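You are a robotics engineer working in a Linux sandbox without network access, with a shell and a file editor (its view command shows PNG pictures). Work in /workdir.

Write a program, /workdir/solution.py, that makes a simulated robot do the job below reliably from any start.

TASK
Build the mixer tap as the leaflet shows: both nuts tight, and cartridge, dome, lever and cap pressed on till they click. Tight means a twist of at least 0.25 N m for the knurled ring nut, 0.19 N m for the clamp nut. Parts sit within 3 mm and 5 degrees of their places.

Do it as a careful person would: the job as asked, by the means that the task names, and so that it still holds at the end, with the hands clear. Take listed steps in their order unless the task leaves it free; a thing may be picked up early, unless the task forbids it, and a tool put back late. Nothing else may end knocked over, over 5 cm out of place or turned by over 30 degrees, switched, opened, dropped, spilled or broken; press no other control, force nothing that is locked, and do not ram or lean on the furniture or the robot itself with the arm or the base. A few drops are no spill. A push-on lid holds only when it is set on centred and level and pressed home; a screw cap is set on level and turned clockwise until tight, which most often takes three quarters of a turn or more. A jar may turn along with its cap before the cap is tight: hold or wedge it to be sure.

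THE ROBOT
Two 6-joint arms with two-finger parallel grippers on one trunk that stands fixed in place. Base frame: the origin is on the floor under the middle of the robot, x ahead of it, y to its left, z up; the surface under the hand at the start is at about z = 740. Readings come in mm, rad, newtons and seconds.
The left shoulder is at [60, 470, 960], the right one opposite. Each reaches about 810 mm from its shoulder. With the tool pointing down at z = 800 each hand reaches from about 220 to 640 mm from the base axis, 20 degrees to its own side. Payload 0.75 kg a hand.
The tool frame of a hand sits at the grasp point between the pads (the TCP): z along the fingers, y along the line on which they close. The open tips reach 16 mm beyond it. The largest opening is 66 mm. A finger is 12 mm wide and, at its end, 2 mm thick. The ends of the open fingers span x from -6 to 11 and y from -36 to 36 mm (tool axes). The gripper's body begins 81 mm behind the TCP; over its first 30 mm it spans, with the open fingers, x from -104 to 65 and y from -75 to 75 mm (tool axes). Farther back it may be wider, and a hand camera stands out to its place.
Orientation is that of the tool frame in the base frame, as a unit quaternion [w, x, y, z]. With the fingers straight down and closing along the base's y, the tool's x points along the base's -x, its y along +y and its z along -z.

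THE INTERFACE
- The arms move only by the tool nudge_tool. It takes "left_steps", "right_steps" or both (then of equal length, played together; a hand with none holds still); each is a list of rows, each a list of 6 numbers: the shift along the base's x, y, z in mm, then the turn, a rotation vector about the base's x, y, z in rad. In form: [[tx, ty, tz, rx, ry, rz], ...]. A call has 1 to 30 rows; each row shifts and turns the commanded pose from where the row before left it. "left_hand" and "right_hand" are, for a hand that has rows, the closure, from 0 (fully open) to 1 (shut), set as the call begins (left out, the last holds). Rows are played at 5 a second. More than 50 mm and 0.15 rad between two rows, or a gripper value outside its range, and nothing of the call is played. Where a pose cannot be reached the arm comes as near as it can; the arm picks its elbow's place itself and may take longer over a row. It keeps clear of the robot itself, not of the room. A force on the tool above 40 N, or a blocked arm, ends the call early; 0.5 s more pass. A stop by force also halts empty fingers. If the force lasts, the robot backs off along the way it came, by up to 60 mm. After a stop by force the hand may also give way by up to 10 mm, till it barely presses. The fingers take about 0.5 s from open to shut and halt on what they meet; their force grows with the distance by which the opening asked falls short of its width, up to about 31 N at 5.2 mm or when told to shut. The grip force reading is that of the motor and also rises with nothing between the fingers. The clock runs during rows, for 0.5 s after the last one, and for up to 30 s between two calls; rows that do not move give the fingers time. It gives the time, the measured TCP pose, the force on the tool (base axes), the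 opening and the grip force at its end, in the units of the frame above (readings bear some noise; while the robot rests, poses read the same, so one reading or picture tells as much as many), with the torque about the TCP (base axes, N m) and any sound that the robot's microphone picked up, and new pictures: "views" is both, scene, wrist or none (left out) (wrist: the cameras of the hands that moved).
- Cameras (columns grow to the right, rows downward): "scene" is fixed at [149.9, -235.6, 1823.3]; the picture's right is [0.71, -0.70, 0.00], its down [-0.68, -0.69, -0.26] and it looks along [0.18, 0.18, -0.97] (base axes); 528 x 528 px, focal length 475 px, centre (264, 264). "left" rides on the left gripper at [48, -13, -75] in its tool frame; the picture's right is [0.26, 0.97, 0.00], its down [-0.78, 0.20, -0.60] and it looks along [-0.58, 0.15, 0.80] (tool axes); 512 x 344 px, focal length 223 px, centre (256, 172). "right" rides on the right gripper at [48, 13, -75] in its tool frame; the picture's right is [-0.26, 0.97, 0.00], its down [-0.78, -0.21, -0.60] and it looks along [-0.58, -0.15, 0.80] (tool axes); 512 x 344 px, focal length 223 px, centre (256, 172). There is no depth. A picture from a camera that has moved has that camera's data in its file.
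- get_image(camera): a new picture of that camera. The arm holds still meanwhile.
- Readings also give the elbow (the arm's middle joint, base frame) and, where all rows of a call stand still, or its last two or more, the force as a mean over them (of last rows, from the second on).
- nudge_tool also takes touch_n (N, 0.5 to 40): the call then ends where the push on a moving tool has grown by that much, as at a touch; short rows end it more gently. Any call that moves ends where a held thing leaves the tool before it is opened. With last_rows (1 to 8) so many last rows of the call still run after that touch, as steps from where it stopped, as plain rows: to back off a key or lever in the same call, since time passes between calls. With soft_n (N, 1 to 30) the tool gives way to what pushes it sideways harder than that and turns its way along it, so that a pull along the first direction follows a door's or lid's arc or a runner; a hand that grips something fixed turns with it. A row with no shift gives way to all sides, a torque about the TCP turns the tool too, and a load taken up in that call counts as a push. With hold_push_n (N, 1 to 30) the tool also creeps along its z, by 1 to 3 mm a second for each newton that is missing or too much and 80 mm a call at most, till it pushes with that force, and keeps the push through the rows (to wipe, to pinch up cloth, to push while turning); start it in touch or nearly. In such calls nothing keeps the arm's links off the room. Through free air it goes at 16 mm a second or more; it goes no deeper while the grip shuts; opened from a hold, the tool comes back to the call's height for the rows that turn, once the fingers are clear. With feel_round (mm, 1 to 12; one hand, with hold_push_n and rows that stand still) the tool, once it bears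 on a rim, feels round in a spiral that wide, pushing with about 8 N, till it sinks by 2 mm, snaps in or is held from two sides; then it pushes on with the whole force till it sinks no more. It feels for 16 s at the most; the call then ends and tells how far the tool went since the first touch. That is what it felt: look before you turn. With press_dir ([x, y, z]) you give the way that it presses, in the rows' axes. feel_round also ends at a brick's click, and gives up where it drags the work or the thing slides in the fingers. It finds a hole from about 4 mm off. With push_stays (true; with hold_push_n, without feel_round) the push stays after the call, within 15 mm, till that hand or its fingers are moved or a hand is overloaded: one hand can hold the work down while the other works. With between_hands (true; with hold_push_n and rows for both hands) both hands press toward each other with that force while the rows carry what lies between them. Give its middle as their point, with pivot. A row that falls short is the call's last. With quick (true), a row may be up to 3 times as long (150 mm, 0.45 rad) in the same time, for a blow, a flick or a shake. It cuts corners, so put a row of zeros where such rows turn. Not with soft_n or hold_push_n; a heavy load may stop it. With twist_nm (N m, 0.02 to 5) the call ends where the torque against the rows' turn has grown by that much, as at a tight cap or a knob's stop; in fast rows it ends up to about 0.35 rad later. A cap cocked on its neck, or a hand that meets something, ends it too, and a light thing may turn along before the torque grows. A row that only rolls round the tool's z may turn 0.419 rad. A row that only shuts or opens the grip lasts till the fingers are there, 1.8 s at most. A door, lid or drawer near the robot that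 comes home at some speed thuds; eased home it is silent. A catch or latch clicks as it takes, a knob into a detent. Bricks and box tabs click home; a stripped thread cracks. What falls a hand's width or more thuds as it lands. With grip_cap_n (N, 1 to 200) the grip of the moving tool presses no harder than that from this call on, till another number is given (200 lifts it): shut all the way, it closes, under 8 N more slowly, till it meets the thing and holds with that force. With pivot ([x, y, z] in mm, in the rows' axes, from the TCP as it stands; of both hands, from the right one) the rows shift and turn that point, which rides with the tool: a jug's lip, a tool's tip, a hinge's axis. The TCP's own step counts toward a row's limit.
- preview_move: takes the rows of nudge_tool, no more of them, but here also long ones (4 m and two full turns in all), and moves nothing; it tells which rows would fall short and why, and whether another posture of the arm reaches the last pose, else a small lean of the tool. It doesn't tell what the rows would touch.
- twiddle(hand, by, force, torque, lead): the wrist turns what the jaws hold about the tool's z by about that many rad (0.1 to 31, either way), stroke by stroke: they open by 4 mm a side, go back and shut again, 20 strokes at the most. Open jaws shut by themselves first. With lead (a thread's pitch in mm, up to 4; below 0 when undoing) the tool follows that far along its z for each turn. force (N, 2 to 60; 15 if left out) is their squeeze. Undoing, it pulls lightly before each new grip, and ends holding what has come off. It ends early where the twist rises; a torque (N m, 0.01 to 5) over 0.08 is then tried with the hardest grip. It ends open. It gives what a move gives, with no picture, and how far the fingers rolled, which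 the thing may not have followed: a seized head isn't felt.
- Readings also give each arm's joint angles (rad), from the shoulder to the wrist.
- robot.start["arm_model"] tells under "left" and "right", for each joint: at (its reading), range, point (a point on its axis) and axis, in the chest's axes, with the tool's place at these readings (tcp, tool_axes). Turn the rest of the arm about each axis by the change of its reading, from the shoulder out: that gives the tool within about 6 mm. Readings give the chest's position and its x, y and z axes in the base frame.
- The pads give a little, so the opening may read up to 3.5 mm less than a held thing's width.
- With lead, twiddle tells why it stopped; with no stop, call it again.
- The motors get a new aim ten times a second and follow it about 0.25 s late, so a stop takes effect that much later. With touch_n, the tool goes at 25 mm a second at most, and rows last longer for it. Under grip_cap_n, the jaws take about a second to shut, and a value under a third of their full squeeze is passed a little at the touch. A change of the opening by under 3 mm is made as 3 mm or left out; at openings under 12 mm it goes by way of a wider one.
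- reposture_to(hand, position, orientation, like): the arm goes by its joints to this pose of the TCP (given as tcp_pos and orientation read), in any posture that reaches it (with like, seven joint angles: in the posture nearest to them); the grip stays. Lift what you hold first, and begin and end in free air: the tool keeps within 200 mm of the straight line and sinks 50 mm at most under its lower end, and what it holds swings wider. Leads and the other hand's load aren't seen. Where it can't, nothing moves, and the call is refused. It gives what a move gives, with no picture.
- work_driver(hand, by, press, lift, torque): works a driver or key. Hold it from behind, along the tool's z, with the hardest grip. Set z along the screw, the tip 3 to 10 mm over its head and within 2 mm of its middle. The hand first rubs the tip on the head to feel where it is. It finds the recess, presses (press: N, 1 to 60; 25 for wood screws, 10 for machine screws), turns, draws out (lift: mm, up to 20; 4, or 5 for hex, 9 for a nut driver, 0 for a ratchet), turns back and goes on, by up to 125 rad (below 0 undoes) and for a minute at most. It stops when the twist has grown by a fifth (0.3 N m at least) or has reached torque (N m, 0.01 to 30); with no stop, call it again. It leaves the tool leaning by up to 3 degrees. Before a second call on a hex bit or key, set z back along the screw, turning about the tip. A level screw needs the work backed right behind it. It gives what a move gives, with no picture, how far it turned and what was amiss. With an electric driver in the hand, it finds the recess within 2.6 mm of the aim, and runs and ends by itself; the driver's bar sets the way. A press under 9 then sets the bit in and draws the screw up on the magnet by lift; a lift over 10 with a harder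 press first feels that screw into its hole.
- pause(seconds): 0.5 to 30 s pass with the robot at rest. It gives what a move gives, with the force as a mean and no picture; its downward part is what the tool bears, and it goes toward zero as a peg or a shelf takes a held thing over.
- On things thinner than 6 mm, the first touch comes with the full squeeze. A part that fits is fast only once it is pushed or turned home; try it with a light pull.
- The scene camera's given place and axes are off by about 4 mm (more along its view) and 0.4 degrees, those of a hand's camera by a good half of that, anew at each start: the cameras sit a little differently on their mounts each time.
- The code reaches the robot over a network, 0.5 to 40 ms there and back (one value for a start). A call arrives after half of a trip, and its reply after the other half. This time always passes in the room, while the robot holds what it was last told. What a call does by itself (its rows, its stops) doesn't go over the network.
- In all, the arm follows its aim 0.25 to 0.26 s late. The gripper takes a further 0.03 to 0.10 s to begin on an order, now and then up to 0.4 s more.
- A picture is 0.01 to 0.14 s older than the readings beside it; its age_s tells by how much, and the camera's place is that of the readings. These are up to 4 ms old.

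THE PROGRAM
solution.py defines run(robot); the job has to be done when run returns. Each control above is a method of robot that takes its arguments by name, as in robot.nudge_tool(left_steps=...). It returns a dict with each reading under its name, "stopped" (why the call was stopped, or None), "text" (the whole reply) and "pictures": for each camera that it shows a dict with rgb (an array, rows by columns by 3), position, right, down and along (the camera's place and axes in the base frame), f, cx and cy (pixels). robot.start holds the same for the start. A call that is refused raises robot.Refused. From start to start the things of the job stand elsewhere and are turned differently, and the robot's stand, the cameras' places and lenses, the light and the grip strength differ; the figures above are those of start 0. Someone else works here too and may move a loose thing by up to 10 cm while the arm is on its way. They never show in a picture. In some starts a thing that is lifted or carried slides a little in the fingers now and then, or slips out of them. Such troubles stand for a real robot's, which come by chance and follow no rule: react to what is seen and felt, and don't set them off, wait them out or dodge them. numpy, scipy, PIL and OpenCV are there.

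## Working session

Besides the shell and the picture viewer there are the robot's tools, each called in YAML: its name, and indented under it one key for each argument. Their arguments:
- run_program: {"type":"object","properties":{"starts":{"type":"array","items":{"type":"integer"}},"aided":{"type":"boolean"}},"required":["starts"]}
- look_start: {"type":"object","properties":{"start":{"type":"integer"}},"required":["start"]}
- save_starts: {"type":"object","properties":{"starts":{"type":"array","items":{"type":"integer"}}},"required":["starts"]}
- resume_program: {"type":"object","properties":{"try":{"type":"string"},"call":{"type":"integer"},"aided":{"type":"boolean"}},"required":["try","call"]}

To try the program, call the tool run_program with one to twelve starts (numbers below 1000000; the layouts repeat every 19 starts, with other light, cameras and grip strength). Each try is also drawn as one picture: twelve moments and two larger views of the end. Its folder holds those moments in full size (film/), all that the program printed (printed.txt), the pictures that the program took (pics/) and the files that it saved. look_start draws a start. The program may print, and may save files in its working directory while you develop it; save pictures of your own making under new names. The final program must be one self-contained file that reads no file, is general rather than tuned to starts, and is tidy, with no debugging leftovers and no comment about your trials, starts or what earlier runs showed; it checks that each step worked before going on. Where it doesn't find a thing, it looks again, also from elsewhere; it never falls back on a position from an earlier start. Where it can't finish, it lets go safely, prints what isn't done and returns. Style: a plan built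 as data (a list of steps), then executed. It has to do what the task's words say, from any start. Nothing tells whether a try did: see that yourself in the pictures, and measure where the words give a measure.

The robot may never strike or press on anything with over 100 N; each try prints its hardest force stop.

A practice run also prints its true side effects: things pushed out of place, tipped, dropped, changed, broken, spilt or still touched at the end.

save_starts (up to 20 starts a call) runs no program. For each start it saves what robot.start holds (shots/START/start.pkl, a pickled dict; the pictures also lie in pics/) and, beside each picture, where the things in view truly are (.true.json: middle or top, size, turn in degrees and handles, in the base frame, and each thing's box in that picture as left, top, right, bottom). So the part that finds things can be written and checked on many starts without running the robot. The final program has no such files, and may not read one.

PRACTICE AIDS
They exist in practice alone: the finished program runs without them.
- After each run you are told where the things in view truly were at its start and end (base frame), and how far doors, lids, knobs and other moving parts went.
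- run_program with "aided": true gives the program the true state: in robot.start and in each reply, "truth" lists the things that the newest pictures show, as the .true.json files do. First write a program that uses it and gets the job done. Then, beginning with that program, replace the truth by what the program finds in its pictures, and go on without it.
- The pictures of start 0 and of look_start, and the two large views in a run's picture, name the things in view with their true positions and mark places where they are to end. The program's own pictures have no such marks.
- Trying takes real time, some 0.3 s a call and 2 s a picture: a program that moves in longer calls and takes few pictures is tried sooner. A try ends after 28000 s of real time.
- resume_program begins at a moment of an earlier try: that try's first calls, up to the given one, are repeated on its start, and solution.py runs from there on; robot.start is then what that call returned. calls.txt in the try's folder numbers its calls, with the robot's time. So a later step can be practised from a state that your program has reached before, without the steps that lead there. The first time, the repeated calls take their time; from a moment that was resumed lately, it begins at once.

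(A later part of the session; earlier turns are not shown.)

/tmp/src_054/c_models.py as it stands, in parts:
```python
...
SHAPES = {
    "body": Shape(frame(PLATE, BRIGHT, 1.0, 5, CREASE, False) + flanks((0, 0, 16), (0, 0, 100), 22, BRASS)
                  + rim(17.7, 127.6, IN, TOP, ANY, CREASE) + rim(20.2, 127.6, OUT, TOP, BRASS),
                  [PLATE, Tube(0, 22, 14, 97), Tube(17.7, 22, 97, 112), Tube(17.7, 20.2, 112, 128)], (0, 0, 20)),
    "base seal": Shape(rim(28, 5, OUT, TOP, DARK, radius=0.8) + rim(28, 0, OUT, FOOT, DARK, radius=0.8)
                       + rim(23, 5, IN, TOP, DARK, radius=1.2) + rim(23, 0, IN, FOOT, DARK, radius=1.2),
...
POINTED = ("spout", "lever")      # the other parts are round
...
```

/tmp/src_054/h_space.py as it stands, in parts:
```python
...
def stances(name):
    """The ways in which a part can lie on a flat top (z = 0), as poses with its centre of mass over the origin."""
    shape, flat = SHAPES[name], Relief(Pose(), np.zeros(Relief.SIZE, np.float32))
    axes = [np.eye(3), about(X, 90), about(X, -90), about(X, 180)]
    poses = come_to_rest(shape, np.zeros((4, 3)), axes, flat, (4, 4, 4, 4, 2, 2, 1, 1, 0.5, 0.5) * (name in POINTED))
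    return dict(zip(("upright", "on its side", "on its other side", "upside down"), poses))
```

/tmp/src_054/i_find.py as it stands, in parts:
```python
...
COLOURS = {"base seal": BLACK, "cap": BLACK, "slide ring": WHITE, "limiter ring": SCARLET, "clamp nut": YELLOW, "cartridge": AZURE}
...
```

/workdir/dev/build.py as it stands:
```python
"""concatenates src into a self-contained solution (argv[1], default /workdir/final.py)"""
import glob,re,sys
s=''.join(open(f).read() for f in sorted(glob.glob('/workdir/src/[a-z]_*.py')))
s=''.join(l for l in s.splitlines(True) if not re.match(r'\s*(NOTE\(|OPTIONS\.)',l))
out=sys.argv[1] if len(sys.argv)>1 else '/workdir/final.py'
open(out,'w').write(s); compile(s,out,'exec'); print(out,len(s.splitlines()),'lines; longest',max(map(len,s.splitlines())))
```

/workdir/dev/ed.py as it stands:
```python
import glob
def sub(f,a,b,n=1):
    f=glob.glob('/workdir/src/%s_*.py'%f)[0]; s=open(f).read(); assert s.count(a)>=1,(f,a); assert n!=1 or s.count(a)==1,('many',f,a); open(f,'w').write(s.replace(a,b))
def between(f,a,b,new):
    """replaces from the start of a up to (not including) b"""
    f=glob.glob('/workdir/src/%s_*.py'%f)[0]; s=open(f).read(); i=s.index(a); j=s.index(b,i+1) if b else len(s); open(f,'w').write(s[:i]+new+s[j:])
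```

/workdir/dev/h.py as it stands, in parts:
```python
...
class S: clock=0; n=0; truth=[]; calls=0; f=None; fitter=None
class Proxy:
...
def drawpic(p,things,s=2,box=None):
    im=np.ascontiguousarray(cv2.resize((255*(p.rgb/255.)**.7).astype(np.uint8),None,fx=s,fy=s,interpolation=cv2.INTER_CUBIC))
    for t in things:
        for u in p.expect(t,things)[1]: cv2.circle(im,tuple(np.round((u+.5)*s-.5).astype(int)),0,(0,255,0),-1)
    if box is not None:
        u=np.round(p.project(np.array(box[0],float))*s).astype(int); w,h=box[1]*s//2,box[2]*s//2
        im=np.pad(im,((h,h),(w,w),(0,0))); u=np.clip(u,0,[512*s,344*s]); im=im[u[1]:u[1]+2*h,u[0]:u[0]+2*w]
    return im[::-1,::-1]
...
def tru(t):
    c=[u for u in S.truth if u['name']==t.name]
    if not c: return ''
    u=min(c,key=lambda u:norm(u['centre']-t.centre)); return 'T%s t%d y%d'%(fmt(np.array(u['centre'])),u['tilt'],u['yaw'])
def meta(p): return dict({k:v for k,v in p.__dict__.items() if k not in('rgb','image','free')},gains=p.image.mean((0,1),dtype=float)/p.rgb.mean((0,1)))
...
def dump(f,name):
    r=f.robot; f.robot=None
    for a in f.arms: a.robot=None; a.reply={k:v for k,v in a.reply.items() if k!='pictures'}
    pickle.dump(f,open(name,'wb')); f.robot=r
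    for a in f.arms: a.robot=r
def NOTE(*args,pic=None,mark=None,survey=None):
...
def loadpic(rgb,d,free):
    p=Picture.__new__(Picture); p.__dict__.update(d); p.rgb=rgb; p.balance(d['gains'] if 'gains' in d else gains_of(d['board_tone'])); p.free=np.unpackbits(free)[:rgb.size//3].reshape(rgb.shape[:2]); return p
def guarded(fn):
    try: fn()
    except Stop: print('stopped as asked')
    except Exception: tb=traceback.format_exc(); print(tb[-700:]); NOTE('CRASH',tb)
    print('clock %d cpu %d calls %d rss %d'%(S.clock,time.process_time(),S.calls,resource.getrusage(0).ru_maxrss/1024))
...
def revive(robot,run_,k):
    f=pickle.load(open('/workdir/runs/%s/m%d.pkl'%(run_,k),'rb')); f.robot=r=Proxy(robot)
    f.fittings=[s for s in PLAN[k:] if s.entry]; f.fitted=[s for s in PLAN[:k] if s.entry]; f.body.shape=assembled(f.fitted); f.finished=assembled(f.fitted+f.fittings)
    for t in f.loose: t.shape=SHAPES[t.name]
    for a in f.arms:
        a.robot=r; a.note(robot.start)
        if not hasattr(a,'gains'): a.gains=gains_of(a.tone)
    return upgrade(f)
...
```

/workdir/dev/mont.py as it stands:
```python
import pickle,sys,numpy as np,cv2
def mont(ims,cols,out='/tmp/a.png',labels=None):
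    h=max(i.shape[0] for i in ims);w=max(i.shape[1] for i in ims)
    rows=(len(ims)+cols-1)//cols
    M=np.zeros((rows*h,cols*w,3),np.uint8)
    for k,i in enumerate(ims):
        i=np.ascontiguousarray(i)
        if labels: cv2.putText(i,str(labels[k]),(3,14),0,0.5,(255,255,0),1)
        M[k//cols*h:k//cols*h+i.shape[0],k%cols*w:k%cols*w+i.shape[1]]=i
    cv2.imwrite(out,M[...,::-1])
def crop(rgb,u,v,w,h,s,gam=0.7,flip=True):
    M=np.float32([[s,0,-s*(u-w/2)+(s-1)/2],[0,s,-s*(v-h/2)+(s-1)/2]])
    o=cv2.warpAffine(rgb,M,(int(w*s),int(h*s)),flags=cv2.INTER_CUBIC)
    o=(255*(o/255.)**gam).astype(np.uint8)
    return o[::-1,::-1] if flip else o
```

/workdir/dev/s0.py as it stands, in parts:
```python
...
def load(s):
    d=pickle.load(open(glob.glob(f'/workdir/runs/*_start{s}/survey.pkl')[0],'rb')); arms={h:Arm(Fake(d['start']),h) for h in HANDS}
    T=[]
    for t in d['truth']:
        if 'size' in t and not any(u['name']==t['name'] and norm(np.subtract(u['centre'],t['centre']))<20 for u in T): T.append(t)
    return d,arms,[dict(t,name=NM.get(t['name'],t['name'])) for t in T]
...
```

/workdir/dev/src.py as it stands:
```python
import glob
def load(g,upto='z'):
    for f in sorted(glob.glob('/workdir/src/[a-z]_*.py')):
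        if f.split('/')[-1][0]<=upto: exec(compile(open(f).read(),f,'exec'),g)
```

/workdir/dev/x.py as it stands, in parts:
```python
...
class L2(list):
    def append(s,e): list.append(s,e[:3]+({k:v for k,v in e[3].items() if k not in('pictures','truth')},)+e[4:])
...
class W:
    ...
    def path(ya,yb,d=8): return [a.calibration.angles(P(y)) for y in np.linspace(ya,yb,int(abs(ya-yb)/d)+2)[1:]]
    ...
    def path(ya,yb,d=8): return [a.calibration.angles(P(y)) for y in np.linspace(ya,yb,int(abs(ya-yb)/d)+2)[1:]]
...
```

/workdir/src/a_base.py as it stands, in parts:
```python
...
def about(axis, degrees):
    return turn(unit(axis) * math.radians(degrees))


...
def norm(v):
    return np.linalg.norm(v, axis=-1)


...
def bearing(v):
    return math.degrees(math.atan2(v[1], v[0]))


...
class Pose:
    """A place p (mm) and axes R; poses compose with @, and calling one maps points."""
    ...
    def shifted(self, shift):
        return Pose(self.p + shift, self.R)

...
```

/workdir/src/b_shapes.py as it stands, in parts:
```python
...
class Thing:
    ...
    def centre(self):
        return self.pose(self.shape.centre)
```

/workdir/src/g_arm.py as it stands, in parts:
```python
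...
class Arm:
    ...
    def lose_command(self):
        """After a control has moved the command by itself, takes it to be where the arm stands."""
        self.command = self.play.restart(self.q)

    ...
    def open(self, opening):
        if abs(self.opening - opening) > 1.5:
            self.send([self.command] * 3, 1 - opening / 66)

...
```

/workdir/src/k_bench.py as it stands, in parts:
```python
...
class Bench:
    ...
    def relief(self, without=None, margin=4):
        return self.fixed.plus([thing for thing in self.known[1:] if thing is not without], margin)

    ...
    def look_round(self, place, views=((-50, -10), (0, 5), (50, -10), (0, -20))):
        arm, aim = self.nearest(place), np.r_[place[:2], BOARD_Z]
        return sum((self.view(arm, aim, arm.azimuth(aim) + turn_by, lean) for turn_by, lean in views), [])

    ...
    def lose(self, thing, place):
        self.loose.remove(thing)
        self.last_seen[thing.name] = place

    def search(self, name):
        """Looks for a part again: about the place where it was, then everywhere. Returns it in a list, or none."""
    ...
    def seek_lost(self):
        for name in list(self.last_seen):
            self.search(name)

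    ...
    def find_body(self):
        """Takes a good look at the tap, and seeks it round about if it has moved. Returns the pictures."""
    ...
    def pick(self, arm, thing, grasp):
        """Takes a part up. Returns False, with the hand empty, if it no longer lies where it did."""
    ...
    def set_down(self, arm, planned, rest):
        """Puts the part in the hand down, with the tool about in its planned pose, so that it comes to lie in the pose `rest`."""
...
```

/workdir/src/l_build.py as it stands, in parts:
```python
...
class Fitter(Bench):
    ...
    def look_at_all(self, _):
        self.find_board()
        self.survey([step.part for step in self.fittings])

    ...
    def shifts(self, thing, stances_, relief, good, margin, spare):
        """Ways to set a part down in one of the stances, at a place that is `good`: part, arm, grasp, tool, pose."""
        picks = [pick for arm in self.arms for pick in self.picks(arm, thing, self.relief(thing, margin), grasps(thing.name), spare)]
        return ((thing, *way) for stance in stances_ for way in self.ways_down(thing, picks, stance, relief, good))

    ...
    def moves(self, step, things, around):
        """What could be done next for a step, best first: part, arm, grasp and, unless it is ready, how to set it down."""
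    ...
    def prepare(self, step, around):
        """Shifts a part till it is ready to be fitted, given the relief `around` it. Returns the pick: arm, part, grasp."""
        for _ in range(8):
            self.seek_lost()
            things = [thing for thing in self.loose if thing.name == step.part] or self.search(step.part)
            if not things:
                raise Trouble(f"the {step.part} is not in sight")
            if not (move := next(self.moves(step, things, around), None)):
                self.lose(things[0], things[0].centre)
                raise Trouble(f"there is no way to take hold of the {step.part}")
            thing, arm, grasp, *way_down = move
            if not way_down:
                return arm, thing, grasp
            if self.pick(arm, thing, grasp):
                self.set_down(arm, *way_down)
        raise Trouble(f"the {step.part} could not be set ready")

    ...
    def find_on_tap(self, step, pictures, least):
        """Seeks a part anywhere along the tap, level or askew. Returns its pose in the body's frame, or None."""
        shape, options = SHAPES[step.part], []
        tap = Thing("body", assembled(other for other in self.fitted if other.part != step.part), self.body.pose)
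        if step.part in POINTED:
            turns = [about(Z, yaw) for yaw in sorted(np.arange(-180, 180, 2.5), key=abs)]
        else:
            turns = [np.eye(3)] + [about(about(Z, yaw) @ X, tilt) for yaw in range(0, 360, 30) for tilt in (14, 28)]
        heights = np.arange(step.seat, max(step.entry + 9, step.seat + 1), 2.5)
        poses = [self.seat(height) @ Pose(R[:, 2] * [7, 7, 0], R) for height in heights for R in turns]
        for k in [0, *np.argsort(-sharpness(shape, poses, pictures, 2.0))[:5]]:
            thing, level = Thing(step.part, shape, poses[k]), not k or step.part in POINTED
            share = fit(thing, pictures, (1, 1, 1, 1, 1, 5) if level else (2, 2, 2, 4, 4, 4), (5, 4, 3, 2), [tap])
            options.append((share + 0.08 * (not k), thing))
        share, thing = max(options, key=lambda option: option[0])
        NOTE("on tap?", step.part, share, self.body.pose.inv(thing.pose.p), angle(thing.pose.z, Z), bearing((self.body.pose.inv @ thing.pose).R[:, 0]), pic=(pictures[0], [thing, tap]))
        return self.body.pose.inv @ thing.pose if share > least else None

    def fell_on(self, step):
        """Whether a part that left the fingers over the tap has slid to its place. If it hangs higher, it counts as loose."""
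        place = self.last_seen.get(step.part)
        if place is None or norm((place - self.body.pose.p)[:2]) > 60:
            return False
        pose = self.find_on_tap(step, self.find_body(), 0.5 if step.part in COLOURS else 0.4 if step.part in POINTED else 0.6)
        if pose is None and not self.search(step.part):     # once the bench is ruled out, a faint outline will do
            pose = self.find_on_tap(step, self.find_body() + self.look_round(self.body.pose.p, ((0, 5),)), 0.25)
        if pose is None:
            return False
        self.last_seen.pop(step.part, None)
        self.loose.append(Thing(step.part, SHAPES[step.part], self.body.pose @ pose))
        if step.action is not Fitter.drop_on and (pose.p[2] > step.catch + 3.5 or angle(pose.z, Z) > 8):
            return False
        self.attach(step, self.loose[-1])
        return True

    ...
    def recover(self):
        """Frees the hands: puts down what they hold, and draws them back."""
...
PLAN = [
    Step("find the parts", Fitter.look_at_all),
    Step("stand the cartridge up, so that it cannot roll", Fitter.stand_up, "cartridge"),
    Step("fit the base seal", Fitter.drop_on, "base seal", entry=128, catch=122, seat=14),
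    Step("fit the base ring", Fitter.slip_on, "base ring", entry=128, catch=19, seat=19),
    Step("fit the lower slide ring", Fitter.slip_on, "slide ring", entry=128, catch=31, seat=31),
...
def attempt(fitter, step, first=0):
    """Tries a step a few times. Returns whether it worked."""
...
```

View /tmp/a.png

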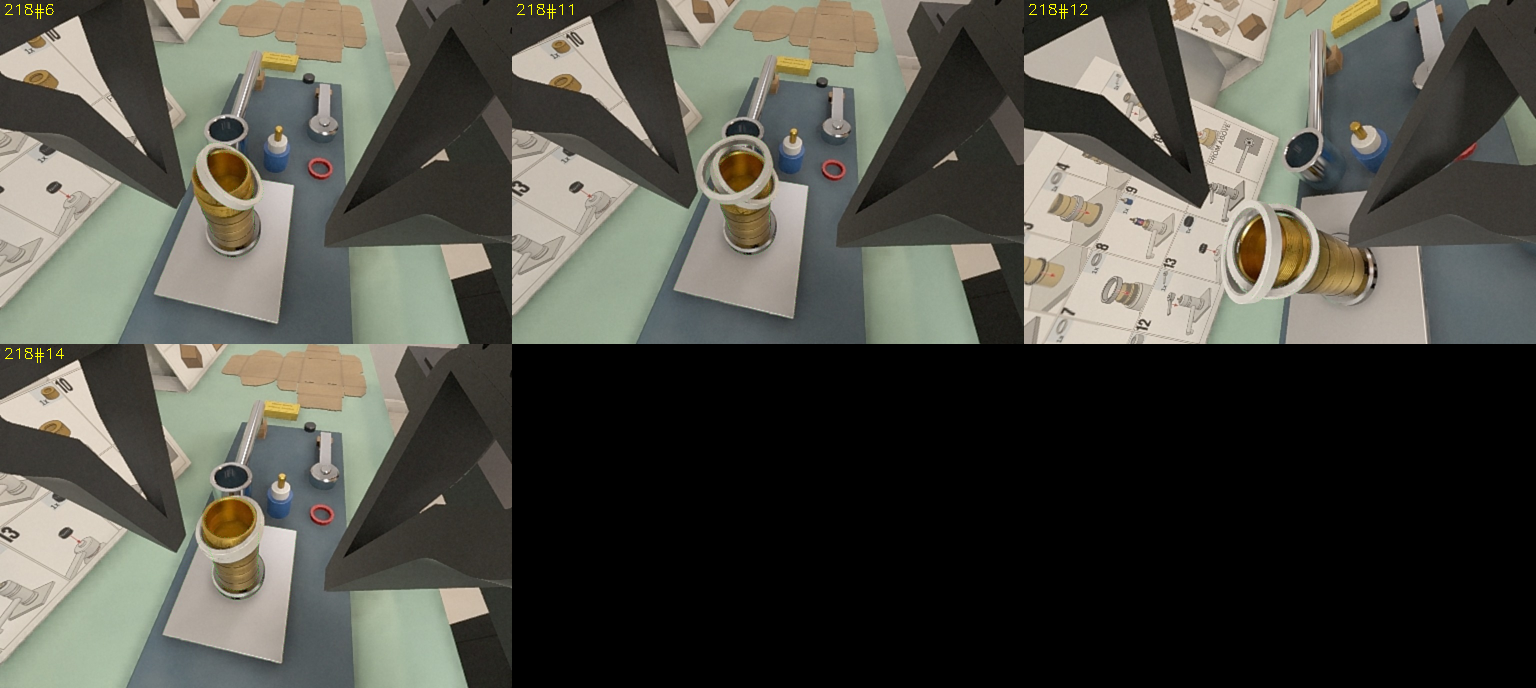

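```bash
cd /workdir; python3 - <<'E'
import sys; sys.path.insert(0,'dev')
from ed import *
between('l','''        pose = self.find_on_tap(step, self.find_body(), 0.5 if''','''        if pose is None:
            return False
        self.last_seen.pop''','''        least = 0.5 if step.part in COLOURS else 0.4 if step.part in POINTED else 0.25
        if least < 0.3 and self.search(step.part):      # a chrome ring hardly shows on the tap: first rule out the bench
            return False
        pictures = self.find_body()
        pose = (self.find_on_tap(step, pictures, least)
                or self.find_on_tap(step, pictures + self.look_round(self.body.pose.p, ((0, 5),)), least))
''')
sub('l','for tilt in (14, 28)]','for tilt in (14, 28, 42)]')
sub('l','''            if not (move := next(self.moves(step, things, around), None)):''','''            things = [thing for thing in things if norm((thing.centre - self.body.pose.p)[:2]) < 30] or things    # first clear the tap
            if not (move := next(self.moves(step, things, around), None)):''')
E
cat > solution.py <<'E'
import sys; sys.path.insert(0,'/workdir/dev')
import h
from h import *
def run(robot):
    def go():
        f=revive(robot,'058_start218',4)
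        t=min([t for t in f.loose if t.name=='slide ring'],key=lambda t:t.centre[0]); f.lose(t,f.body.pose.p)
        for a in f.arms: a.lose_command()
        print(attempt(f,PLAN[4],first=1))
    guarded(go)
E
```

```text
(no output)
```

resume_program:
  try: "058_start218"
  call: 118

```text
start 218: the program ran to its end; ended at 360 s after 54 calls; force stops 0; side effects: none; picture: runs/060_start218/film.png
truly, at the start (base frame, mm): base seal middle [366.0, 126.0, 765.0], turned -90.0 degrees; base ring middle [479.0, 137.0, 762.0], turned 172.0 degrees; slide ring middle [366.0, 211.0, 766.0], turned -90.0 degrees; swivel spout middle [478.0, -200.0, 787.0], turned 0.0 degrees; slide ring middle [466.0, 211.0, 766.0], turned -90.0 degrees; limiter ring middle [348.0, -114.0, 760.0], turned -90.0 degrees; knurled ring nut middle [410.0, 337.0, 762.0], turned 41.0 degrees; tap cartridge middle [411.0, -114.0, 790.0], turned -90.0 degrees; clamp nut middle [515.0, 347.0, 760.0], turned 75.0 degrees; dome cover middle [297.0, -43.0, 767.0], turned -118.0 degrees; mixer lever middle [348.0, -233.0, 769.0], turned 0.0 degrees; lever cap middle [377.0, -336.0, 761.0], turned 123.0 degrees; tap body middle [441.0, 1.0, 820.0], turned -90.0 degrees; tap parts board middle [416.0, 1.0, 760.0], turned -90.0 degrees; leaflet middle [726.0, -19.0, 873.0], turned -103.0 degrees; fudge box middle [446.0, -412.0, 749.0], turned -3.0 degrees
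truly, at the end (base frame, mm): base seal middle [441.0, 1.0, 772.0], turned -134.0 degrees; base ring middle [441.0, 1.0, 781.0], turned 146.0 degrees; slide ring middle [441.0, 0.0, 790.0], turned 157.0 degrees; swivel spout middle [478.0, -200.0, 787.0], turned 0.0 degrees; slide ring middle [466.0, 211.0, 766.0], turned -90.0 degrees; limiter ring middle [348.0, -114.0, 760.0], turned -90.0 degrees; knurled ring nut middle [410.0, 337.0, 762.0], turned 41.0 degrees; tap cartridge middle [411.0, -114.0, 790.0], turned -90.0 degrees; clamp nut middle [515.0, 347.0, 760.0], turned 75.0 degrees; dome cover middle [297.0, -43.0, 767.0], turned -118.0 degrees; mixer lever middle [348.0, -233.0, 769.0], turned 0.0 degrees; lever cap middle [377.0, -336.0, 761.0], turned 123.0 degrees; tap body middle [441.0, 1.0, 820.0], turned -90.0 degrees; tap parts board middle [416.0, 1.0, 760.0], turned -90.0 degrees; leaflet middle [726.0, -19.0, 873.0], turned -103.0 degrees; fudge box middle [446.0, -412.0, 749.0], turned -3.0 degrees
truly, parts that move: brown mailer left front ear turns from 90 (shut) to 0 (open) degrees: -0 at the start, -0 to -0 on the way, -0 at the end; brown mailer left inner wall turns from 90 (shut) to 0 (open) degrees: 0 at the start, 0 to 0 on the way, 0 at the end; brown mailer left wall top turns from 90 (shut) to 0 (open) degrees: 0 at the start, 0 to 0 on the way, 0 at the end; brown mailer left outer wall turns from 90 (shut) to 0 (open) degrees: -0 at the start, -0 to -0 on the way, -0 at the end
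True
clock 359 cpu 4 calls 54 rss 141
```

```bash
cd /workdir; python3 dev/build.py /workdir/solution.py; cut -c1-200 runs/060_start218/log.txt
```

```text
/workdir/solution.py 2353 lines; longest 140
272.5 body 0.71 plate 146.65 [-0.4 -0.0 -0.0] -0.01 #1 
272.5 on tap? slide ring 0.78 [-4.2 -2.0 118.3] 42.08 -8.41 #2 
272.5 pick right slide ring (0 -25 0) [429.8 3.5 876.9] tilt 42.08 slant 17.14 
284.4 see slide ring 0.60 [0.0 -0.2 -0.2] [0.6 0.6 1.4] #3 
290.3 at [-0.2 0.4 -0.9] [-8.6 -11.0 -1.6] 
293.7 set down slide ring [404.4 -220.4 756.0] tilt 0.00 slant 25.00 
299.6 load slide ring 53.00 0.86 [0.4 -0.3 0.4] [0.2 -0.2 0.7] #4 
304.3 down [0.8 0.3 0.9] [-9.9 -5.9 5.6] 
309.2 see slide ring 0.72 [0.1 0.1 0.1] [-0.0 0.0 -0.0] #5 
309.2 pick right slide ring (0 -10 0) [405.4 -219.9 759.6] tilt 0.00 slant 10.00 
312.9 see slide ring 0.80 [-0.1 -0.1 0.0] [-0.0 -0.0 0.0] #6 
317.3 at [-0.2 -0.8 -0.2] [2.4 1.6 2.9] 
331.4 load slide ring 53.40 0.80 [-0.1 0.4 -0.6] [-0.3 -0.5 -0.4] #7 
331.4 body 0.74 plate 75.11 [0.6 0.2 -0.0] 0.12 #8 
336.5 over right (0 -10 0) 10.53 [-0.7 -0.7 134.4 -0.1 -0.0] 
338.0 lower [0.1 -0.0 120.5 -0.2 0.2] [3.4 4.1 3.3] 
339.5 lower [1.7 1.8 115.9 0.2 -0.2] [6.4 7.2 0.3] 
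343.2 early wiggle [1.2 0.8 111.6 0.2 -0.3] [12.4 13.6 1.2] 
344.7 lower [0.4 0.3 101.6 0.1 0.0] [-8.1 -9.5 4.7] 
346.2 lower [0.2 0.4 91.0 0.4 0.1] [2.3 1.9 4.0] 
347.8 lower [0.3 0.5 82.2 -0.1 0.2] [-0.1 -0.4 6.3] 
349.3 lower [0.4 0.4 72.7 -0.0 -0.1] [0.1 -0.2 6.4] 
350.8 lower [0.4 0.3 60.5 -0.2 -0.0] [1.1 0.9 4.9] 
352.3 lower [0.1 0.5 49.8 -0.0 -0.0] [1.7 1.8 3.8] 
353.8 lower [0.1 0.0 37.5 -0.2 0.1] [-4.9 -5.7 5.3] 
```

```bash
cd /workdir; cp -r src /tmp/src_060; for f in runs/0[345]*/log.txt; do awk -v f=$f '/ body /{b=1} /TROUBLE/ && /left the tool|slipped/ {t=$0; n=6; print f": "substr($0,1,60)} n>0 && /searched|on tap/ {print "      "substr($0,1,90); n=0}' $f; done | sed 's/runs.//;s/.log.txt//'; grep -H "left the tool\|slipped" runs/05[04]*/printed.txt | cut -c1-130
```

```text
033_start31: 350.4 TROUBLE the base ring has slipped out of the right han
      370.3 searched base ring False () #19 
035_start40: 759.3 TROUBLE the right arm was stopped: stopped in row 7 (r
      787.0 searched ring nut False (([304.5 91.2 745.9] 0.00)) #49 ring nut [304.5 91.2 745.9] 
036_start66: 441.8 TROUBLE the left arm was stopped: stopped in row 6 (le
      472.7 searched spout False (([260.2 14.7 768.7] 6.94)) #23 spout [260.2 14.7 768.7] t6 0.5
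036_start67: 1031.3 TROUBLE the right arm was stopped: stopped in row 4 (
      1060.7 searched clamp nut False (([317.5 100.0 752.9] 0.01)) #60 clamp nut [317.5 100.0 75
036_start69: 843.3 TROUBLE the right arm was stopped: stopped in row 6 (r
      882.7 searched clamp nut False (([453.5 47.6 768.9] 0.01)) #48 clamp nut [453.5 47.6 768.9
042_start100: 230.0 TROUBLE the right arm was stopped: stopped in row 4 (r
      257.1 searched base seal False (([323.7 81.3 765.4] 0.00)) #11 base seal [323.7 81.3 765.4
042_start100: 655.1 TROUBLE the right arm was stopped: stopped in row 4 (r
      674.9 searched spout False (([513.5 -347.8 768.7] 6.92)) #42 spout [513.5 -347.8 768.7] t6
042_start109: 895.4 TROUBLE the right arm was stopped: stopped in row 6 (r
      922.5 searched clamp nut False () #60 
042_start110: 311.8 TROUBLE the left arm was stopped: stopped in row 7 (le
      338.9 on tap? base ring 0.40 [1.0 0.3 101.6] 3.38 -0.07 #18 T[528.0 95.0 770.0] t162 y85
042_start113: 193.9 TROUBLE the left arm was stopped: stopped in row 4 (le
      214.6 searched base ring False (([511.6 84.1 761.4] 0.01)) #8 base ring [511.6 84.1 761.4]
042_start95: 143.3 TROUBLE the right arm was stopped: stopped in row 4 (r
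      197.0 on tap? base seal 0.77 [0.8 0.2 106.8] 17.79 -0.58 #7 T[441.0 -48.0 865.0] t17 y-129
044_start116: 433.9 TROUBLE the right arm was stopped: stopped in row 14 (
      455.8 searched spout False (([411.3 -443.7 768.0] 89.89)) #26 spout [411.3 -443.7 768.0] t
044_start127: 241.9 TROUBLE the left arm was stopped: stopped in row 9 (le
      264.3 searched base ring False (([485.2 68.4 761.4] 0.01)) #11 base ring [485.2 68.4 761.4
044_start128: 236.0 TROUBLE the left arm was stopped: stopped in row 6 (le
      261.1 searched base ring False (([554.4 25.7 761.5] 0.51)) #11 base ring [554.4 25.7 761.5
058_start218: 254.9 TROUBLE the left arm was stopped: stopped in row 7 (le
      271.5 on tap? slide ring 0.46 [-1.9 -2.1 114.8] 32.39 -4.85 #12 
059_start218: 490.7 TROUBLE the slide ring has slipped out of the left han
      506.7 on tap? slide ring 0.69 [3.1 1.7 130.6] 13.16 -0.69 #11 
runs/050_start207/printed.txt:fit the base ring: the right arm was stopped: stopped in row 6 (right hand): the held thing left the
runs/050_start208/printed.txt:fit the base ring: the right arm was stopped: stopped in row 5 (right hand): the held thing left the
runs/054_start210/printed.txt:set the lever on: the right arm was stopped: stopped in row 11 (right hand): the held thing left the
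runs/054_start212/printed.txt:stand the cartridge up, so that it cannot roll: the right arm was stopped: stopped in row 6 (right h
runs/054_start213/printed.txt:start the ring nut: the left arm was stopped: stopped in row 9 (left hand): the held thing left the 
runs/054_start216/printed.txt:set the lever on: the right arm was stopped: stopped in row 6 (right hand): the held thing left the 
```

```bash
cd /workdir; cat > solution.py <<'E'
import sys; sys.path.insert(0,'/workdir/dev')
import h
from h import *
def run(robot):
    def go():
        f=Fitter(Proxy(robot),PLAN); f.look_at_all(None); rng=np.random.default_rng(int(robot.start['left_tcp_pos'][0]*10)); k=0
        names=['base ring','slide ring','ring nut','dome','cap','clamp nut','limiter ring','lever','base seal']
        if rng.random()<.5: names=names[:4][::-1]+names[4:]
        for name in names:
          try:
            f.seek_lost()
            t=[t for t in f.loose if t.name==name][0]
            def rests(name,stance,relief,room):
                r=SHAPES[name].radius if name!='lever' else 22
                for _ in range(400):
                    p=np.r_[rng.uniform(-56,56),rng.uniform(-71,71),14]
                    if norm(p[:2])>r+33:
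                        yaw=bearing(p)+180+rng.uniform(-50,50) if name=='lever' else 0
                        if name=='lever': p[:2]*=.85
                        yield (Pose(R=f.body.pose.R@about(Z,yaw))@stances(name)[stance]).shifted(f.body.pose(p)) if name!='lever' else f.body.pose@Pose(p,about(Z,yaw))
            f.rests=rests
            mv=next(f.shifts(t,['upright'],f.relief(t,1),lambda there:True,2,4),None); del f.rests
            if not mv: NOTE('no way',name); continue
            _,arm,grasp,*way=mv
            if not f.pick(arm,t,grasp): continue
            sa=f.see_again; f.see_again=lambda *a:True
            f.set_down(arm,*way); del f.see_again
            pics=f.look_round(f.body.pose.p); k+=1
            dump(f,'p%d.pkl'%k); pickle.dump((name,t.pose,[(p.rgb,meta(p),np.packbits(p.free)) for p in pics],S.truth),open('q%d.pkl'%k,'wb'))
            NOTE('plate',name,t.centre,tru(t))
            mv=next(f.shifts(t,['upright'],f.relief(t,7),lambda there:True,4,8),None) or next(f.shifts(t,['upright'],f.relief(t,7),lambda there:True,1,1),None)
            if not mv: NOTE('no way back',name); continue
            _,arm,grasp,*way=mv
            if f.pick(arm,t,grasp): f.set_down(arm,*way)
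          except (Trouble,IndexError) as e:
            NOTE('TROUBLE',e); f.__dict__.pop('see_again',0); f.recover()
    guarded(go)
E
```

```text
(no output)
```

run_program:
  starts: [200,209]
  aided: true

```text
start 200: the program ran to its end; ended at 1120 s after 520 calls; force stops 0; side effects: none; picture: runs/061_start200/film.png
truly, at the start (base frame, mm): base seal middle [416.0, 26.0, 765.0], turned -90.0 degrees; base ring middle [577.0, 38.0, 760.0], turned 89.0 degrees; slide ring middle [416.0, 111.0, 766.0], turned -90.0 degrees; swivel spout middle [528.0, -300.0, 787.0], turned 0.0 degrees; slide ring middle [516.0, 111.0, 766.0], turned -90.0 degrees; limiter ring middle [382.0, -70.0, 760.0], turned -131.0 degrees; knurled ring nut middle [432.0, 247.0, 760.0], turned -146.0 degrees; tap cartridge middle [380.0, -161.0, 774.0], turned -54.0 degrees; clamp nut middle [555.0, 187.0, 766.0], turned 47.0 degrees; dome cover middle [461.0, -289.0, 772.0], turned -90.0 degrees; mixer lever middle [398.0, -333.0, 769.0], turned 0.0 degrees; lever cap middle [458.0, -407.0, 761.0], turned -111.0 degrees; tap body middle [491.0, -99.0, 820.0], turned -90.0 degrees; tap parts board middle [466.0, -99.0, 760.0], turned -90.0 degrees
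truly, at the end (base frame, mm): base seal middle [430.0, -34.0, 780.0], turned 170.0 degrees; base ring middle [545.0, -27.0, 771.0], turned 74.0 degrees; slide ring middle [416.0, 111.0, 766.0], turned -90.0 degrees; swivel spout middle [528.0, -300.0, 787.0], turned 0.0 degrees; slide ring middle [315.0, -26.0, 743.0], turned 35.0 degrees; limiter ring middle [444.0, -111.0, 774.0], turned -162.0 degrees; knurled ring nut middle [441.0, -25.0, 771.0], turned 21.0 degrees; tap cartridge middle [380.0, -161.0, 774.0], turned -54.0 degrees; clamp nut middle [411.0, -71.0, 777.0], turned 107.0 degrees; dome cover middle [448.0, -230.0, 772.0], turned -156.0 degrees; mixer lever middle [413.0, -328.0, 769.0], turned 30.0 degrees; lever cap middle [472.0, -302.0, 761.0], turned -41.0 degrees; tap body middle [491.0, -99.0, 820.0], turned -90.0 degrees; tap parts board middle [466.0, -99.0, 760.0], turned -90.0 degrees; leaflet middle [747.0, -191.0, 873.0], turned -95.0 degrees
truly, parts that move: brown mailer left inner wall turns from 90 (shut) to 0 (open) degrees: 0 at the start, 0 to 0 on the way, 0 at the end; brown mailer left front ear turns from 90 (shut) to 0 (open) degrees: -0 at the start, -0 to -0 on the way, -0 at the end; brown mailer left wall top turns from 90 (shut) to 0 (open) degrees: 0 at the start, 0 to 0 on the way, 0 at the end; brown mailer left outer wall turns from 90 (shut) to 0 (open) degrees: -0 at the start, -0 to -0 on the way, -0 at the end; brown mailer left back ear turns from 90 (shut) to 0 (open) degrees: 0 at the start, 0 to 0 on the way, 0 at the end
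clock 1120 cpu 131 calls 520 rss 460

start 209: the program ran to its end; ended at 1054 s after 477 calls; force stops 1, the hardest at 40 N; side effects: none; picture: runs/061_start209/film.png
truly, at the start (base frame, mm): base seal middle [366.0, 76.0, 765.0], turned -90.0 degrees; base ring middle [325.0, -28.0, 762.0], turned 146.0 degrees; slide ring middle [366.0, 161.0, 766.0], turned -90.0 degrees; swivel spout middle [580.0, -307.0, 761.0], turned 88.0 degrees; slide ring middle [466.0, 161.0, 766.0], turned -90.0 degrees; limiter ring middle [386.0, -169.0, 760.0], turned -84.0 degrees; knurled ring nut middle [313.0, 279.0, 757.0], turned 123.0 degrees; tap cartridge middle [408.0, -366.0, 773.0], turned 178.0 degrees; clamp nut middle [438.0, 303.0, 761.0], turned 111.0 degrees; dome cover middle [300.0, -117.0, 768.0], turned 166.0 degrees; mixer lever middle [348.0, -283.0, 769.0], turned 0.0 degrees; lever cap middle [301.0, -187.0, 753.0], turned -45.0 degrees; tap body middle [441.0, -49.0, 820.0], turned -90.0 degrees; tap parts board middle [416.0, -49.0, 760.0], turned -90.0 degrees
truly, at the end (base frame, mm): base seal middle [360.0, 91.0, 765.0], turned -83.0 degrees; base ring middle [458.0, -178.0, 762.0], turned 176.0 degrees; slide ring middle [367.0, 163.0, 766.0], turned -90.0 degrees; swivel spout middle [580.0, -307.0, 761.0], turned 88.0 degrees; slide ring middle [447.0, 87.0, 759.0], turned -105.0 degrees; limiter ring middle [387.0, -167.0, 760.0], turned -84.0 degrees; knurled ring nut middle [391.0, 39.0, 773.0], turned -160.0 degrees; tap cartridge middle [408.0, -366.0, 774.0], turned -93.0 degrees; clamp nut middle [428.0, 20.0, 787.0], turned -114.0 degrees; dome cover middle [379.0, -107.0, 781.0], turned 118.0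 degrees; mixer lever middle [433.0, -278.0, 769.0], turned -59.0 degrees; lever cap middle [337.0, -115.0, 761.0], turned 70.0 degrees; tap body middle [442.0, -46.0, 820.0], turned -90.0 degrees; tap parts board middle [417.0, -47.0, 760.0], turned -90.0 degrees; brown mailer left inner wall middle [358.0, -533.0, 741.0], turned to 0.0 degrees (shut 90.0, open 0.0); brown mailer left front ear middle [269.0, -611.0, 741.0], turned to -0.0 degrees (shut 90.0, open 0.0)
truly, parts that move: brown mailer left inner wall turns from 90 (shut) to 0 (open) degrees: 0 at the start, 0 to 0 on the way, 0 at the end; brown mailer left wall top turns from 90 (shut) to 0 (open) degrees: 0 at the start, 0 to 0 on the way, 0 at the end; brown mailer left front ear turns from 90 (shut) to 0 (open) degrees: -0 at the start, -0 to -0 on the way, -0 at the end; brown mailer left outer wall turns from 90 (shut) to 0 (open) degrees: -0 at the start, -0 to -0 on the way, -0 at the end; brown mailer left back ear turns from 90 (shut) to 0 (open) degrees: 0 at the start, 0 to 0 on the way, 0 at the end
clock 1053 cpu 128 calls 477 rss 462
```

```bash
cd /workdir; python3 dev/build.py /workdir/solution.py; for d in runs/061_*; do echo $d; grep -v " at \| load \| down \[\|jump\|calib" $d/log.txt | cut -c1-130; done
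```

```text
/workdir/solution.py 2353 lines; longest 140
runs/061_start200
98.0 found #1 slide ring [508.4 109.3 766.6] t0 0.83; slide ring [408.1 110.3 766.6] t0 0.82; limiter ring [372.8 -70.4 760.3] t0 
98.0 pick left base ring (0 55 0) [568.6 36.1 758.9] tilt 28.10 slant 28.36 
137.9 see base ring 0.44 [-0.1 0.1 -0.0] [-0.2 0.0 0.2] #2 T[577.0 38.0 760.0] t29 y89
144.7 set down base ring [533.1 -30.2 770.0] tilt 0.00 slant 55.00 
182.2 plate base ring [534.2 -30.1 775.5] T[545.0 -27.0 771.0] t19 y74 
182.2 pick left base ring (0 35 0) [534.2 -30.1 775.5] tilt 0.00 slant 35.00 
193.3 see base ring 0.10 [-0.9 1.8 -0.0] [0.0 0.0 -0.0] #4 T[545.0 -27.0 771.0] t19 y74
216.3 searched base ring False () #5 
314.7 searched base ring True () #6 
314.7 pick left slide ring (0 15 0) [508.4 109.3 766.6] tilt 0.01 slant 14.99 
333.8 see slide ring 0.88 [-0.5 1.1 0.0] [-0.0 -0.0 -0.0] #7 T[516.0 111.0 766.0] t0 y-90
343.0 set down slide ring [452.2 -30.4 770.0] tilt 0.00 slant 15.00 
380.0 plate slide ring [452.0 -31.4 773.5] T[461.0 -31.0 773.0] t0 y-55 
380.0 pick right slide ring (0 5 0) [452.0 -31.4 773.5] tilt 0.00 slant 5.00 
384.9 see slide ring 0.81 [0.2 -0.5 0.1] [-0.0 -0.0 0.0] #9 T[461.0 -31.0 773.0] t0 y-55
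392.9 set down slide ring [306.1 -26.0 740.0] tilt 0.00 slant 5.00 
407.7 see slide ring 0.53 [-0.3 -0.4 0.0] [0.0 -0.0 0.0] #11 T[315.0 -26.0 743.0] t0 y35
407.7 pick left ring nut (0 -30 0) [425.9 245.8 758.4] tilt 32.21 slant 2.36 
418.0 see ring nut 0.81 [-0.5 0.9 1.2] [0.0 -0.2 0.3] #12 T[432.0 247.0 760.0] t32 y-146
425.8 set down ring nut [436.3 -29.7 770.0] tilt 0.00 slant 30.00 
468.0 plate ring nut [438.2 -29.7 776.0] T[446.0 -27.0 772.0] t24 y20 
468.0 pick right ring nut (0 0 0) [438.2 -29.7 776.0] tilt 0.00 slant 0.00 
472.5 see ring nut 0.23 [-2.1 0.7 -0.0] [-0.0 0.0 -0.0] #14 T[446.0 -27.0 772.0] t24 y20
488.9 searched ring nut False () #15 
586.4 searched ring nut True () #16 
586.4 pick right dome (0 0 0) [449.7 -290.2 773.0] tilt 0.00 slant 0.00 
599.6 see dome 0.74 [0.4 0.2 0.1] [0.0 -0.0 0.0] #17 T[461.0 -289.0 772.0] t0 y-90
606.5 set down dome [449.8 -167.1 770.0] tilt 0.00 slant 0.00 
636.0 plate dome [451.5 -165.7 787.0] T[461.0 -165.0 786.0] t0 y-91 
636.0 pick right dome (0 0 0) [451.5 -165.7 787.0] tilt 0.00 slant 0.00 
640.1 see dome 0.53 [0.1 -0.3 0.0] [0.0 -0.0 -0.0] #19 T[461.0 -165.0 786.0] t0 y-91
646.9 set down dome [436.4 -231.1 756.0] tilt 0.00 slant 0.00 
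661.1 see dome 0.73 [0.2 0.1 0.1] [0.0 -0.0 0.0] #21 T[448.0 -231.0 772.0] t0 y-156
661.1 pick right cap (0 0 0) [446.0 -408.3 762.0] tilt 0.00 slant 0.00 
666.8 see cap 0.65 [0.2 0.3 0.0] [-0.0 -0.0 -0.0] #22 T[458.0 -407.0 761.0] t0 y-111
675.0 set down cap [438.5 -166.7 770.0] tilt 0.00 slant 0.00 
706.3 plate cap [438.2 -166.2 776.0] T[448.0 -166.0 775.0] t0 y-21 
706.3 pick right cap (0 0 0) [438.2 -166.2 776.0] tilt 0.00 slant 0.00 
710.6 see cap 0.63 [-0.3 -0.8 -0.0] [0.0 -0.0 0.3] #24 T[448.0 -166.0 775.0] t0 y-21
719.7 set down cap [459.8 -303.2 756.0] tilt 0.00 slant 0.00 
734.1 see cap 0.73 [0.2 -0.0 -0.0] [0.0 -0.0 0.1] #26 T[471.0 -302.0 761.0] t0 y-41
734.1 pick left clamp nut (0 15 0) [547.5 185.1 768.9] tilt 0.01 slant 15.00 
744.9 see clamp nut 0.59 [-0.0 0.7 0.0] [-0.0 -0.0 -0.0] #27 T[555.0 187.0 766.0] t0 y47
752.7 set down clamp nut [441.6 -33.0 770.0] tilt 0.00 slant 15.00 
791.0 plate clamp nut [441.6 -35.9 783.0] T[439.0 -18.0 787.0] t58 y57 
791.0 pick right clamp nut (0 0 0) [441.6 -35.9 783.0] tilt 0.00 slant 0.00 
796.0 see clamp nut 0.05 [1.0 -3.6 0.0] [0.0 0.0 -0.0] #29 T[439.0 -18.0 787.0] t58 y57
810.2 searched clamp nut False () #30 
910.0 searched clamp nut True () #31 
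910.0 pick right limiter ring (0 0 0) [372.8 -70.4 760.3] tilt 0.01 slant 0.01 
929.0 see limiter ring 0.70 [0.0 0.2 0.0] [0.0 -0.0 0.0] #32 T[382.0 -70.0 760.0] t0 y-131
938.1 set down limiter ring [430.1 -111.9 770.0] tilt 0.00 slant 0.00 
972.0 plate limiter ring [434.5 -109.5 774.0] T[444.0 -109.0 774.0] t0 y-162 
972.0 pick right limiter ring (0 5 0) [434.5 -109.5 774.0] tilt 0.00 slant 5.00 
976.2 see limiter ring 0.62 [-0.1 -0.3 0.0] [0.0 -0.0 -0.0] #34 T[444.0 -109.0 774.0] t0 y-162
982.8 TROUBLE the right hand does not get to its place 
990.8 pick right lever (0 0 315) [386.7 -305.5 768.1] tilt 0.04 slant 0.04 
995.7 see lever 0.74 [0.1 0.0 0.0] [-0.0 -0.0 0.0] #35 T[398.0 -333.0 769.0] t0 y0
1005.6 set down lever [435.5 -159.4 770.0] tilt 0.00 slant 0.00 
1036.1 plate lever [435.6 -175.4 782.0] T[441.0 -202.0 789.0] t5 y-7 
1036.1 pick right lever (0 0 0) [435.6 -175.4 782.0] tilt 0.00 slant 0.00 
1040.5 see lever 0.51 [0.2 2.0 0.0] [-0.0 -0.0 -1.0] #37 T[441.0 -202.0 789.0] t5 y-7
1048.5 set down lever [379.9 -288.7 756.0] tilt 0.00 slant 0.00 
1064.0 see lever 0.65 [0.7 -0.3 0.0] [0.0 -0.0 -0.1] #39 T[413.0 -328.0 769.0] t0 y30
1064.0 pick right base seal (0 0 0) [407.4 25.2 765.4] tilt 0.00 slant 0.00 
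1070.5 see base seal 0.57 [0.0 0.9 0.0] [0.0 -0.0 -0.0] #40 T[416.0 26.0 765.0] t0 y-90
1082.5 set down base seal [430.0 -32.4 770.0] tilt 0.00 slant 0.00 
1116.4 plate base seal [429.3 -30.1 772.5] T[430.0 -34.0 780.0] t36 y170 
1116.4 pick right base seal (0 0 0) [429.3 -30.1 772.5] tilt 0.00 slant 0.00 
1120.3 see base seal 0.17 [0.2 -1.0 0.0] [0.0 -0.0 0.0] #42 T[430.0 -34.0 780.0] t36 y170
runs/061_start209
104.4 found #1 slide ring [478.8 169.6 766.6] t0 0.79; slide ring [378.4 169.9 766.7] t0 0.79; cartridge [429.2 -358.2 773.3] t90 
104.4 pick left base ring (0 0 0) [337.2 -19.0 761.4] tilt 0.02 slant 0.02 
144.8 see base ring 0.54 [-0.2 0.2 -0.0] [0.0 0.0 0.0] #2 T[325.0 -28.0 762.0] t0 y146
153.6 set down base ring [397.1 -5.0 770.0] tilt 0.00 slant 0.00 
190.8 plate base ring [398.2 -6.6 775.5] T[386.0 -15.0 776.0] t0 y131 
190.8 pick right base ring (0 0 0) [398.2 -6.6 775.5] tilt 0.00 slant 0.00 
195.3 see base ring 0.57 [0.1 -0.2 0.0] [-0.0 -0.0 0.0] #4 T[386.0 -15.0 776.0] t0 y131
204.0 set down base ring [468.6 -171.4 756.0] tilt 0.00 slant 0.00 
221.6 see base ring 0.59 [0.4 -0.1 -0.0] [-0.0 0.0 0.0] #6 T[457.0 -180.0 762.0] t0 y176
221.6 pick left slide ring (0 0 0) [478.8 169.6 766.6] tilt 0.01 slant 0.01 
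232.7 see slide ring 0.81 [-0.6 -0.0 0.0] [0.0 -0.0 -0.0] #7 T[466.0 161.0 766.0] t0 y-90
239.8 set down slide ring [431.5 29.9 770.0] tilt 0.00 slant 0.00 
276.9 plate slide ring [432.6 29.8 773.5] T[421.0 21.0 773.0] t0 y-150 
276.9 pick left slide ring (0 0 0) [432.6 29.8 773.5] tilt 0.00 slant 0.00 
288.9 see slide ring 0.66 [0.5 0.3 0.0] [0.0 -0.0 -0.0] #9 T[421.0 21.0 773.0] t0 y-150
298.6 set down slide ring [457.4 92.7 756.0] tilt 0.00 slant 0.00 
311.1 see slide ring 0.73 [0.3 0.2 0.1] [-0.0 -0.0 0.0] #11 T[446.0 85.0 759.0] t0 y-105
311.1 pick left ring nut (0 -25 0) [326.9 287.5 756.3] tilt 24.56 slant 1.09 
316.9 see ring nut 0.80 [-1.0 1.1 0.8] [0.2 0.1 0.1] #12 T[313.0 279.0 757.0] t25 y123
327.5 set down ring nut [403.0 27.4 770.0] tilt 0.00 slant 25.00 
369.1 plate ring nut [402.4 28.9 776.0] T[389.0 21.0 772.0] t21 y-159 
369.1 pick left ring nut (0 0 0) [402.4 28.9 776.0] tilt 0.00 slant 0.00 
380.7 see ring nut 0.29 [-3.2 -0.2 0.0] [-0.0 -0.0 0.0] #14 T[389.0 21.0 772.0] t21 y-159
387.9 TROUBLE the fingers closed to 5 mm on the ring nut 
410.2 searched ring nut False () #15 
505.9 searched ring nut True (([401.9 45.4 773.1] 8.33)) #16 ring nut [401.9 45.4 773.1] t8 0.68
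505.9 pick right dome (0 -30 0) [311.8 -107.7 769.0] tilt 31.78 slant 1.88 
519.2 see dome 0.65 [-0.3 -0.3 0.5] [-0.5 0.3 -0.5] #17 T[300.0 -117.0 768.0] t32 y166
527.0 set down dome [397.1 -106.3 770.0] tilt 0.00 slant 30.00 
555.8 plate dome [396.8 -105.7 787.0] T[382.0 -116.0 781.0] t20 y124 
555.8 pick right dome (0 0 0) [396.8 -105.7 787.0] tilt 0.00 slant 0.00 
560.5 see dome 0.17 [-0.9 1.1 -0.0] [0.0 0.0 0.0] #19 T[382.0 -116.0 781.0] t20 y124
574.0 searched dome False () #20 
678.9 searched dome True () #21 
678.9 pick right cap (0 -45 0) [312.6 -178.2 753.0] tilt 51.08 slant 6.27 
697.2 see cap 0.76 [0.5 0.0 -0.3] [0.0 -0.0 0.0] #22 T[301.0 -187.0 753.0] t52 y-45
709.4 set down cap [396.8 -103.7 770.0] tilt 0.00 slant 45.00 
720.9 TROUBLE the right hand does not get to its place 
722.8 set down cap [348.8 -111.0 756.0] tilt 0.00 slant 45.00 
743.7 see cap 0.69 [-1.4 3.0 0.0] [-0.0 0.0 -0.2] #25 T[336.0 -117.0 761.0] t0 y70
743.7 pick left clamp nut (0 -25 0) [451.2 313.1 762.9] tilt 27.32 slant 3.66 
755.9 see clamp nut 0.82 [-0.5 0.7 0.0] [-1.0 0.2 -0.2] #26 T[438.0 304.0 761.0] t29 y111
763.6 set down clamp nut [435.8 28.2 770.0] tilt 0.00 slant 25.00 
807.4 plate clamp nut [439.0 25.1 783.0] T[427.0 17.0 787.0] t17 y-114 
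807.4 pick left clamp nut (0 5 0) [439.0 25.1 783.0] tilt 0.00 slant 5.00 
819.1 see clamp nut 0.21 [1.8 0.6 0.0] [0.0 -0.0 0.0] #28 T[427.0 17.0 787.0] t17 y-114
834.7 searched clamp nut False () #29 
930.2 searched clamp nut True () #30 
930.2 pick right limiter ring (0 0 0) [397.7 -160.2 760.3] tilt 0.01 slant 0.01 
951.0 see limiter ring 0.76 [0.2 -0.1 0.0] [-0.0 -0.0 0.0] #31 T[386.0 -169.0 760.0] t0 y-84
956.3 TROUBLE the right hand does not get to its place 
963.7 pick right lever (0 0 330) [359.5 -246.0 768.1] tilt 0.03 slant 0.03 
968.9 see lever 0.79 [0.5 2.0 -0.0] [-0.0 0.0 0.3] #32 T[349.0 -281.0 769.0] t0 y0
978.8 set down lever [459.6 -99.7 770.0] tilt 0.00 slant 0.00 
1013.0 plate lever [464.2 -114.2 782.0] T[459.0 -152.0 778.0] t10 y15 
1013.0 pick right lever (0 0 0) [464.2 -114.2 782.0] tilt 0.00 slant 0.00 
1017.5 see lever 0.50 [0.1 -3.3 -0.0] [0.0 -0.0 -0.3] #34 T[459.0 -152.0 778.0] t10 y15
1027.3 set down lever [482.3 -247.4 756.0] tilt 0.00 slant 0.00 
1043.2 see lever 0.66 [0.0 0.2 0.0] [-0.0 -0.0 0.8] #36 T[433.0 -278.0 769.0] t0 y-59
1043.2 pick left base seal (0 0 0) [378.4 84.8 765.6] tilt 0.01 slant 0.01 
1053.9 see base seal 0.08 [-0.4 -2.4 -0.0] [0.0 0.0 0.0] #37 T[360.0 91.0 765.0] t0 y-83
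```

```bash
cd /tmp/w; export OMP_NUM_THREADS=1 OPENBLAS_NUM_THREADS=1; cat > q0.py <<'E'
import sys; sys.path.insert(0,'/workdir/dev')
from h import *
ims,lab=[],[]
for run in ('061_start200','061_start209'):
    for k in range(1,10):
        try: name,pose,pics,truth=pickle.load(open('/workdir/runs/%s/q%d.pkl'%(run,k),'rb'))
        except FileNotFoundError: continue
        pics=[loadpic(*p) for p in pics]
        print(run,k,name,len(pics))
        p=pics[1]
        ims.append(np.ascontiguousarray(drawpic(p,[],2,(pose.p,150,120)))); lab.append('%s %d %s'%(run[-3:],k,name))
mont(ims,5,labels=lab)
E
python3 q0.py; head -c 300 /workdir/solution.py
```

```text
061_start200 1 base ring 4
061_start200 2 slide ring 4
061_start200 3 ring nut 4
061_start200 4 dome 4
061_start200 5 cap 4
061_start200 6 clamp nut 4
061_start200 7 limiter ring 4
061_start200 8 lever 4
061_start200 9 base seal 4
061_start209 1 base ring 4
061_start209 2 slide ring 4
061_start209 3 ring nut 4
061_start209 4 dome 4
061_start209 5 clamp nut 4
061_start209 6 lever 4
"""Builds the mixer tap of the leaflet with a two-armed robot.

The job is the list PLAN at the end of this file; `run` carries it out step by step.
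The parts are found by fitting their outlines to the hand cameras' pictures, and the same pictures of the board
calibrate the soft arms. A part that li
```

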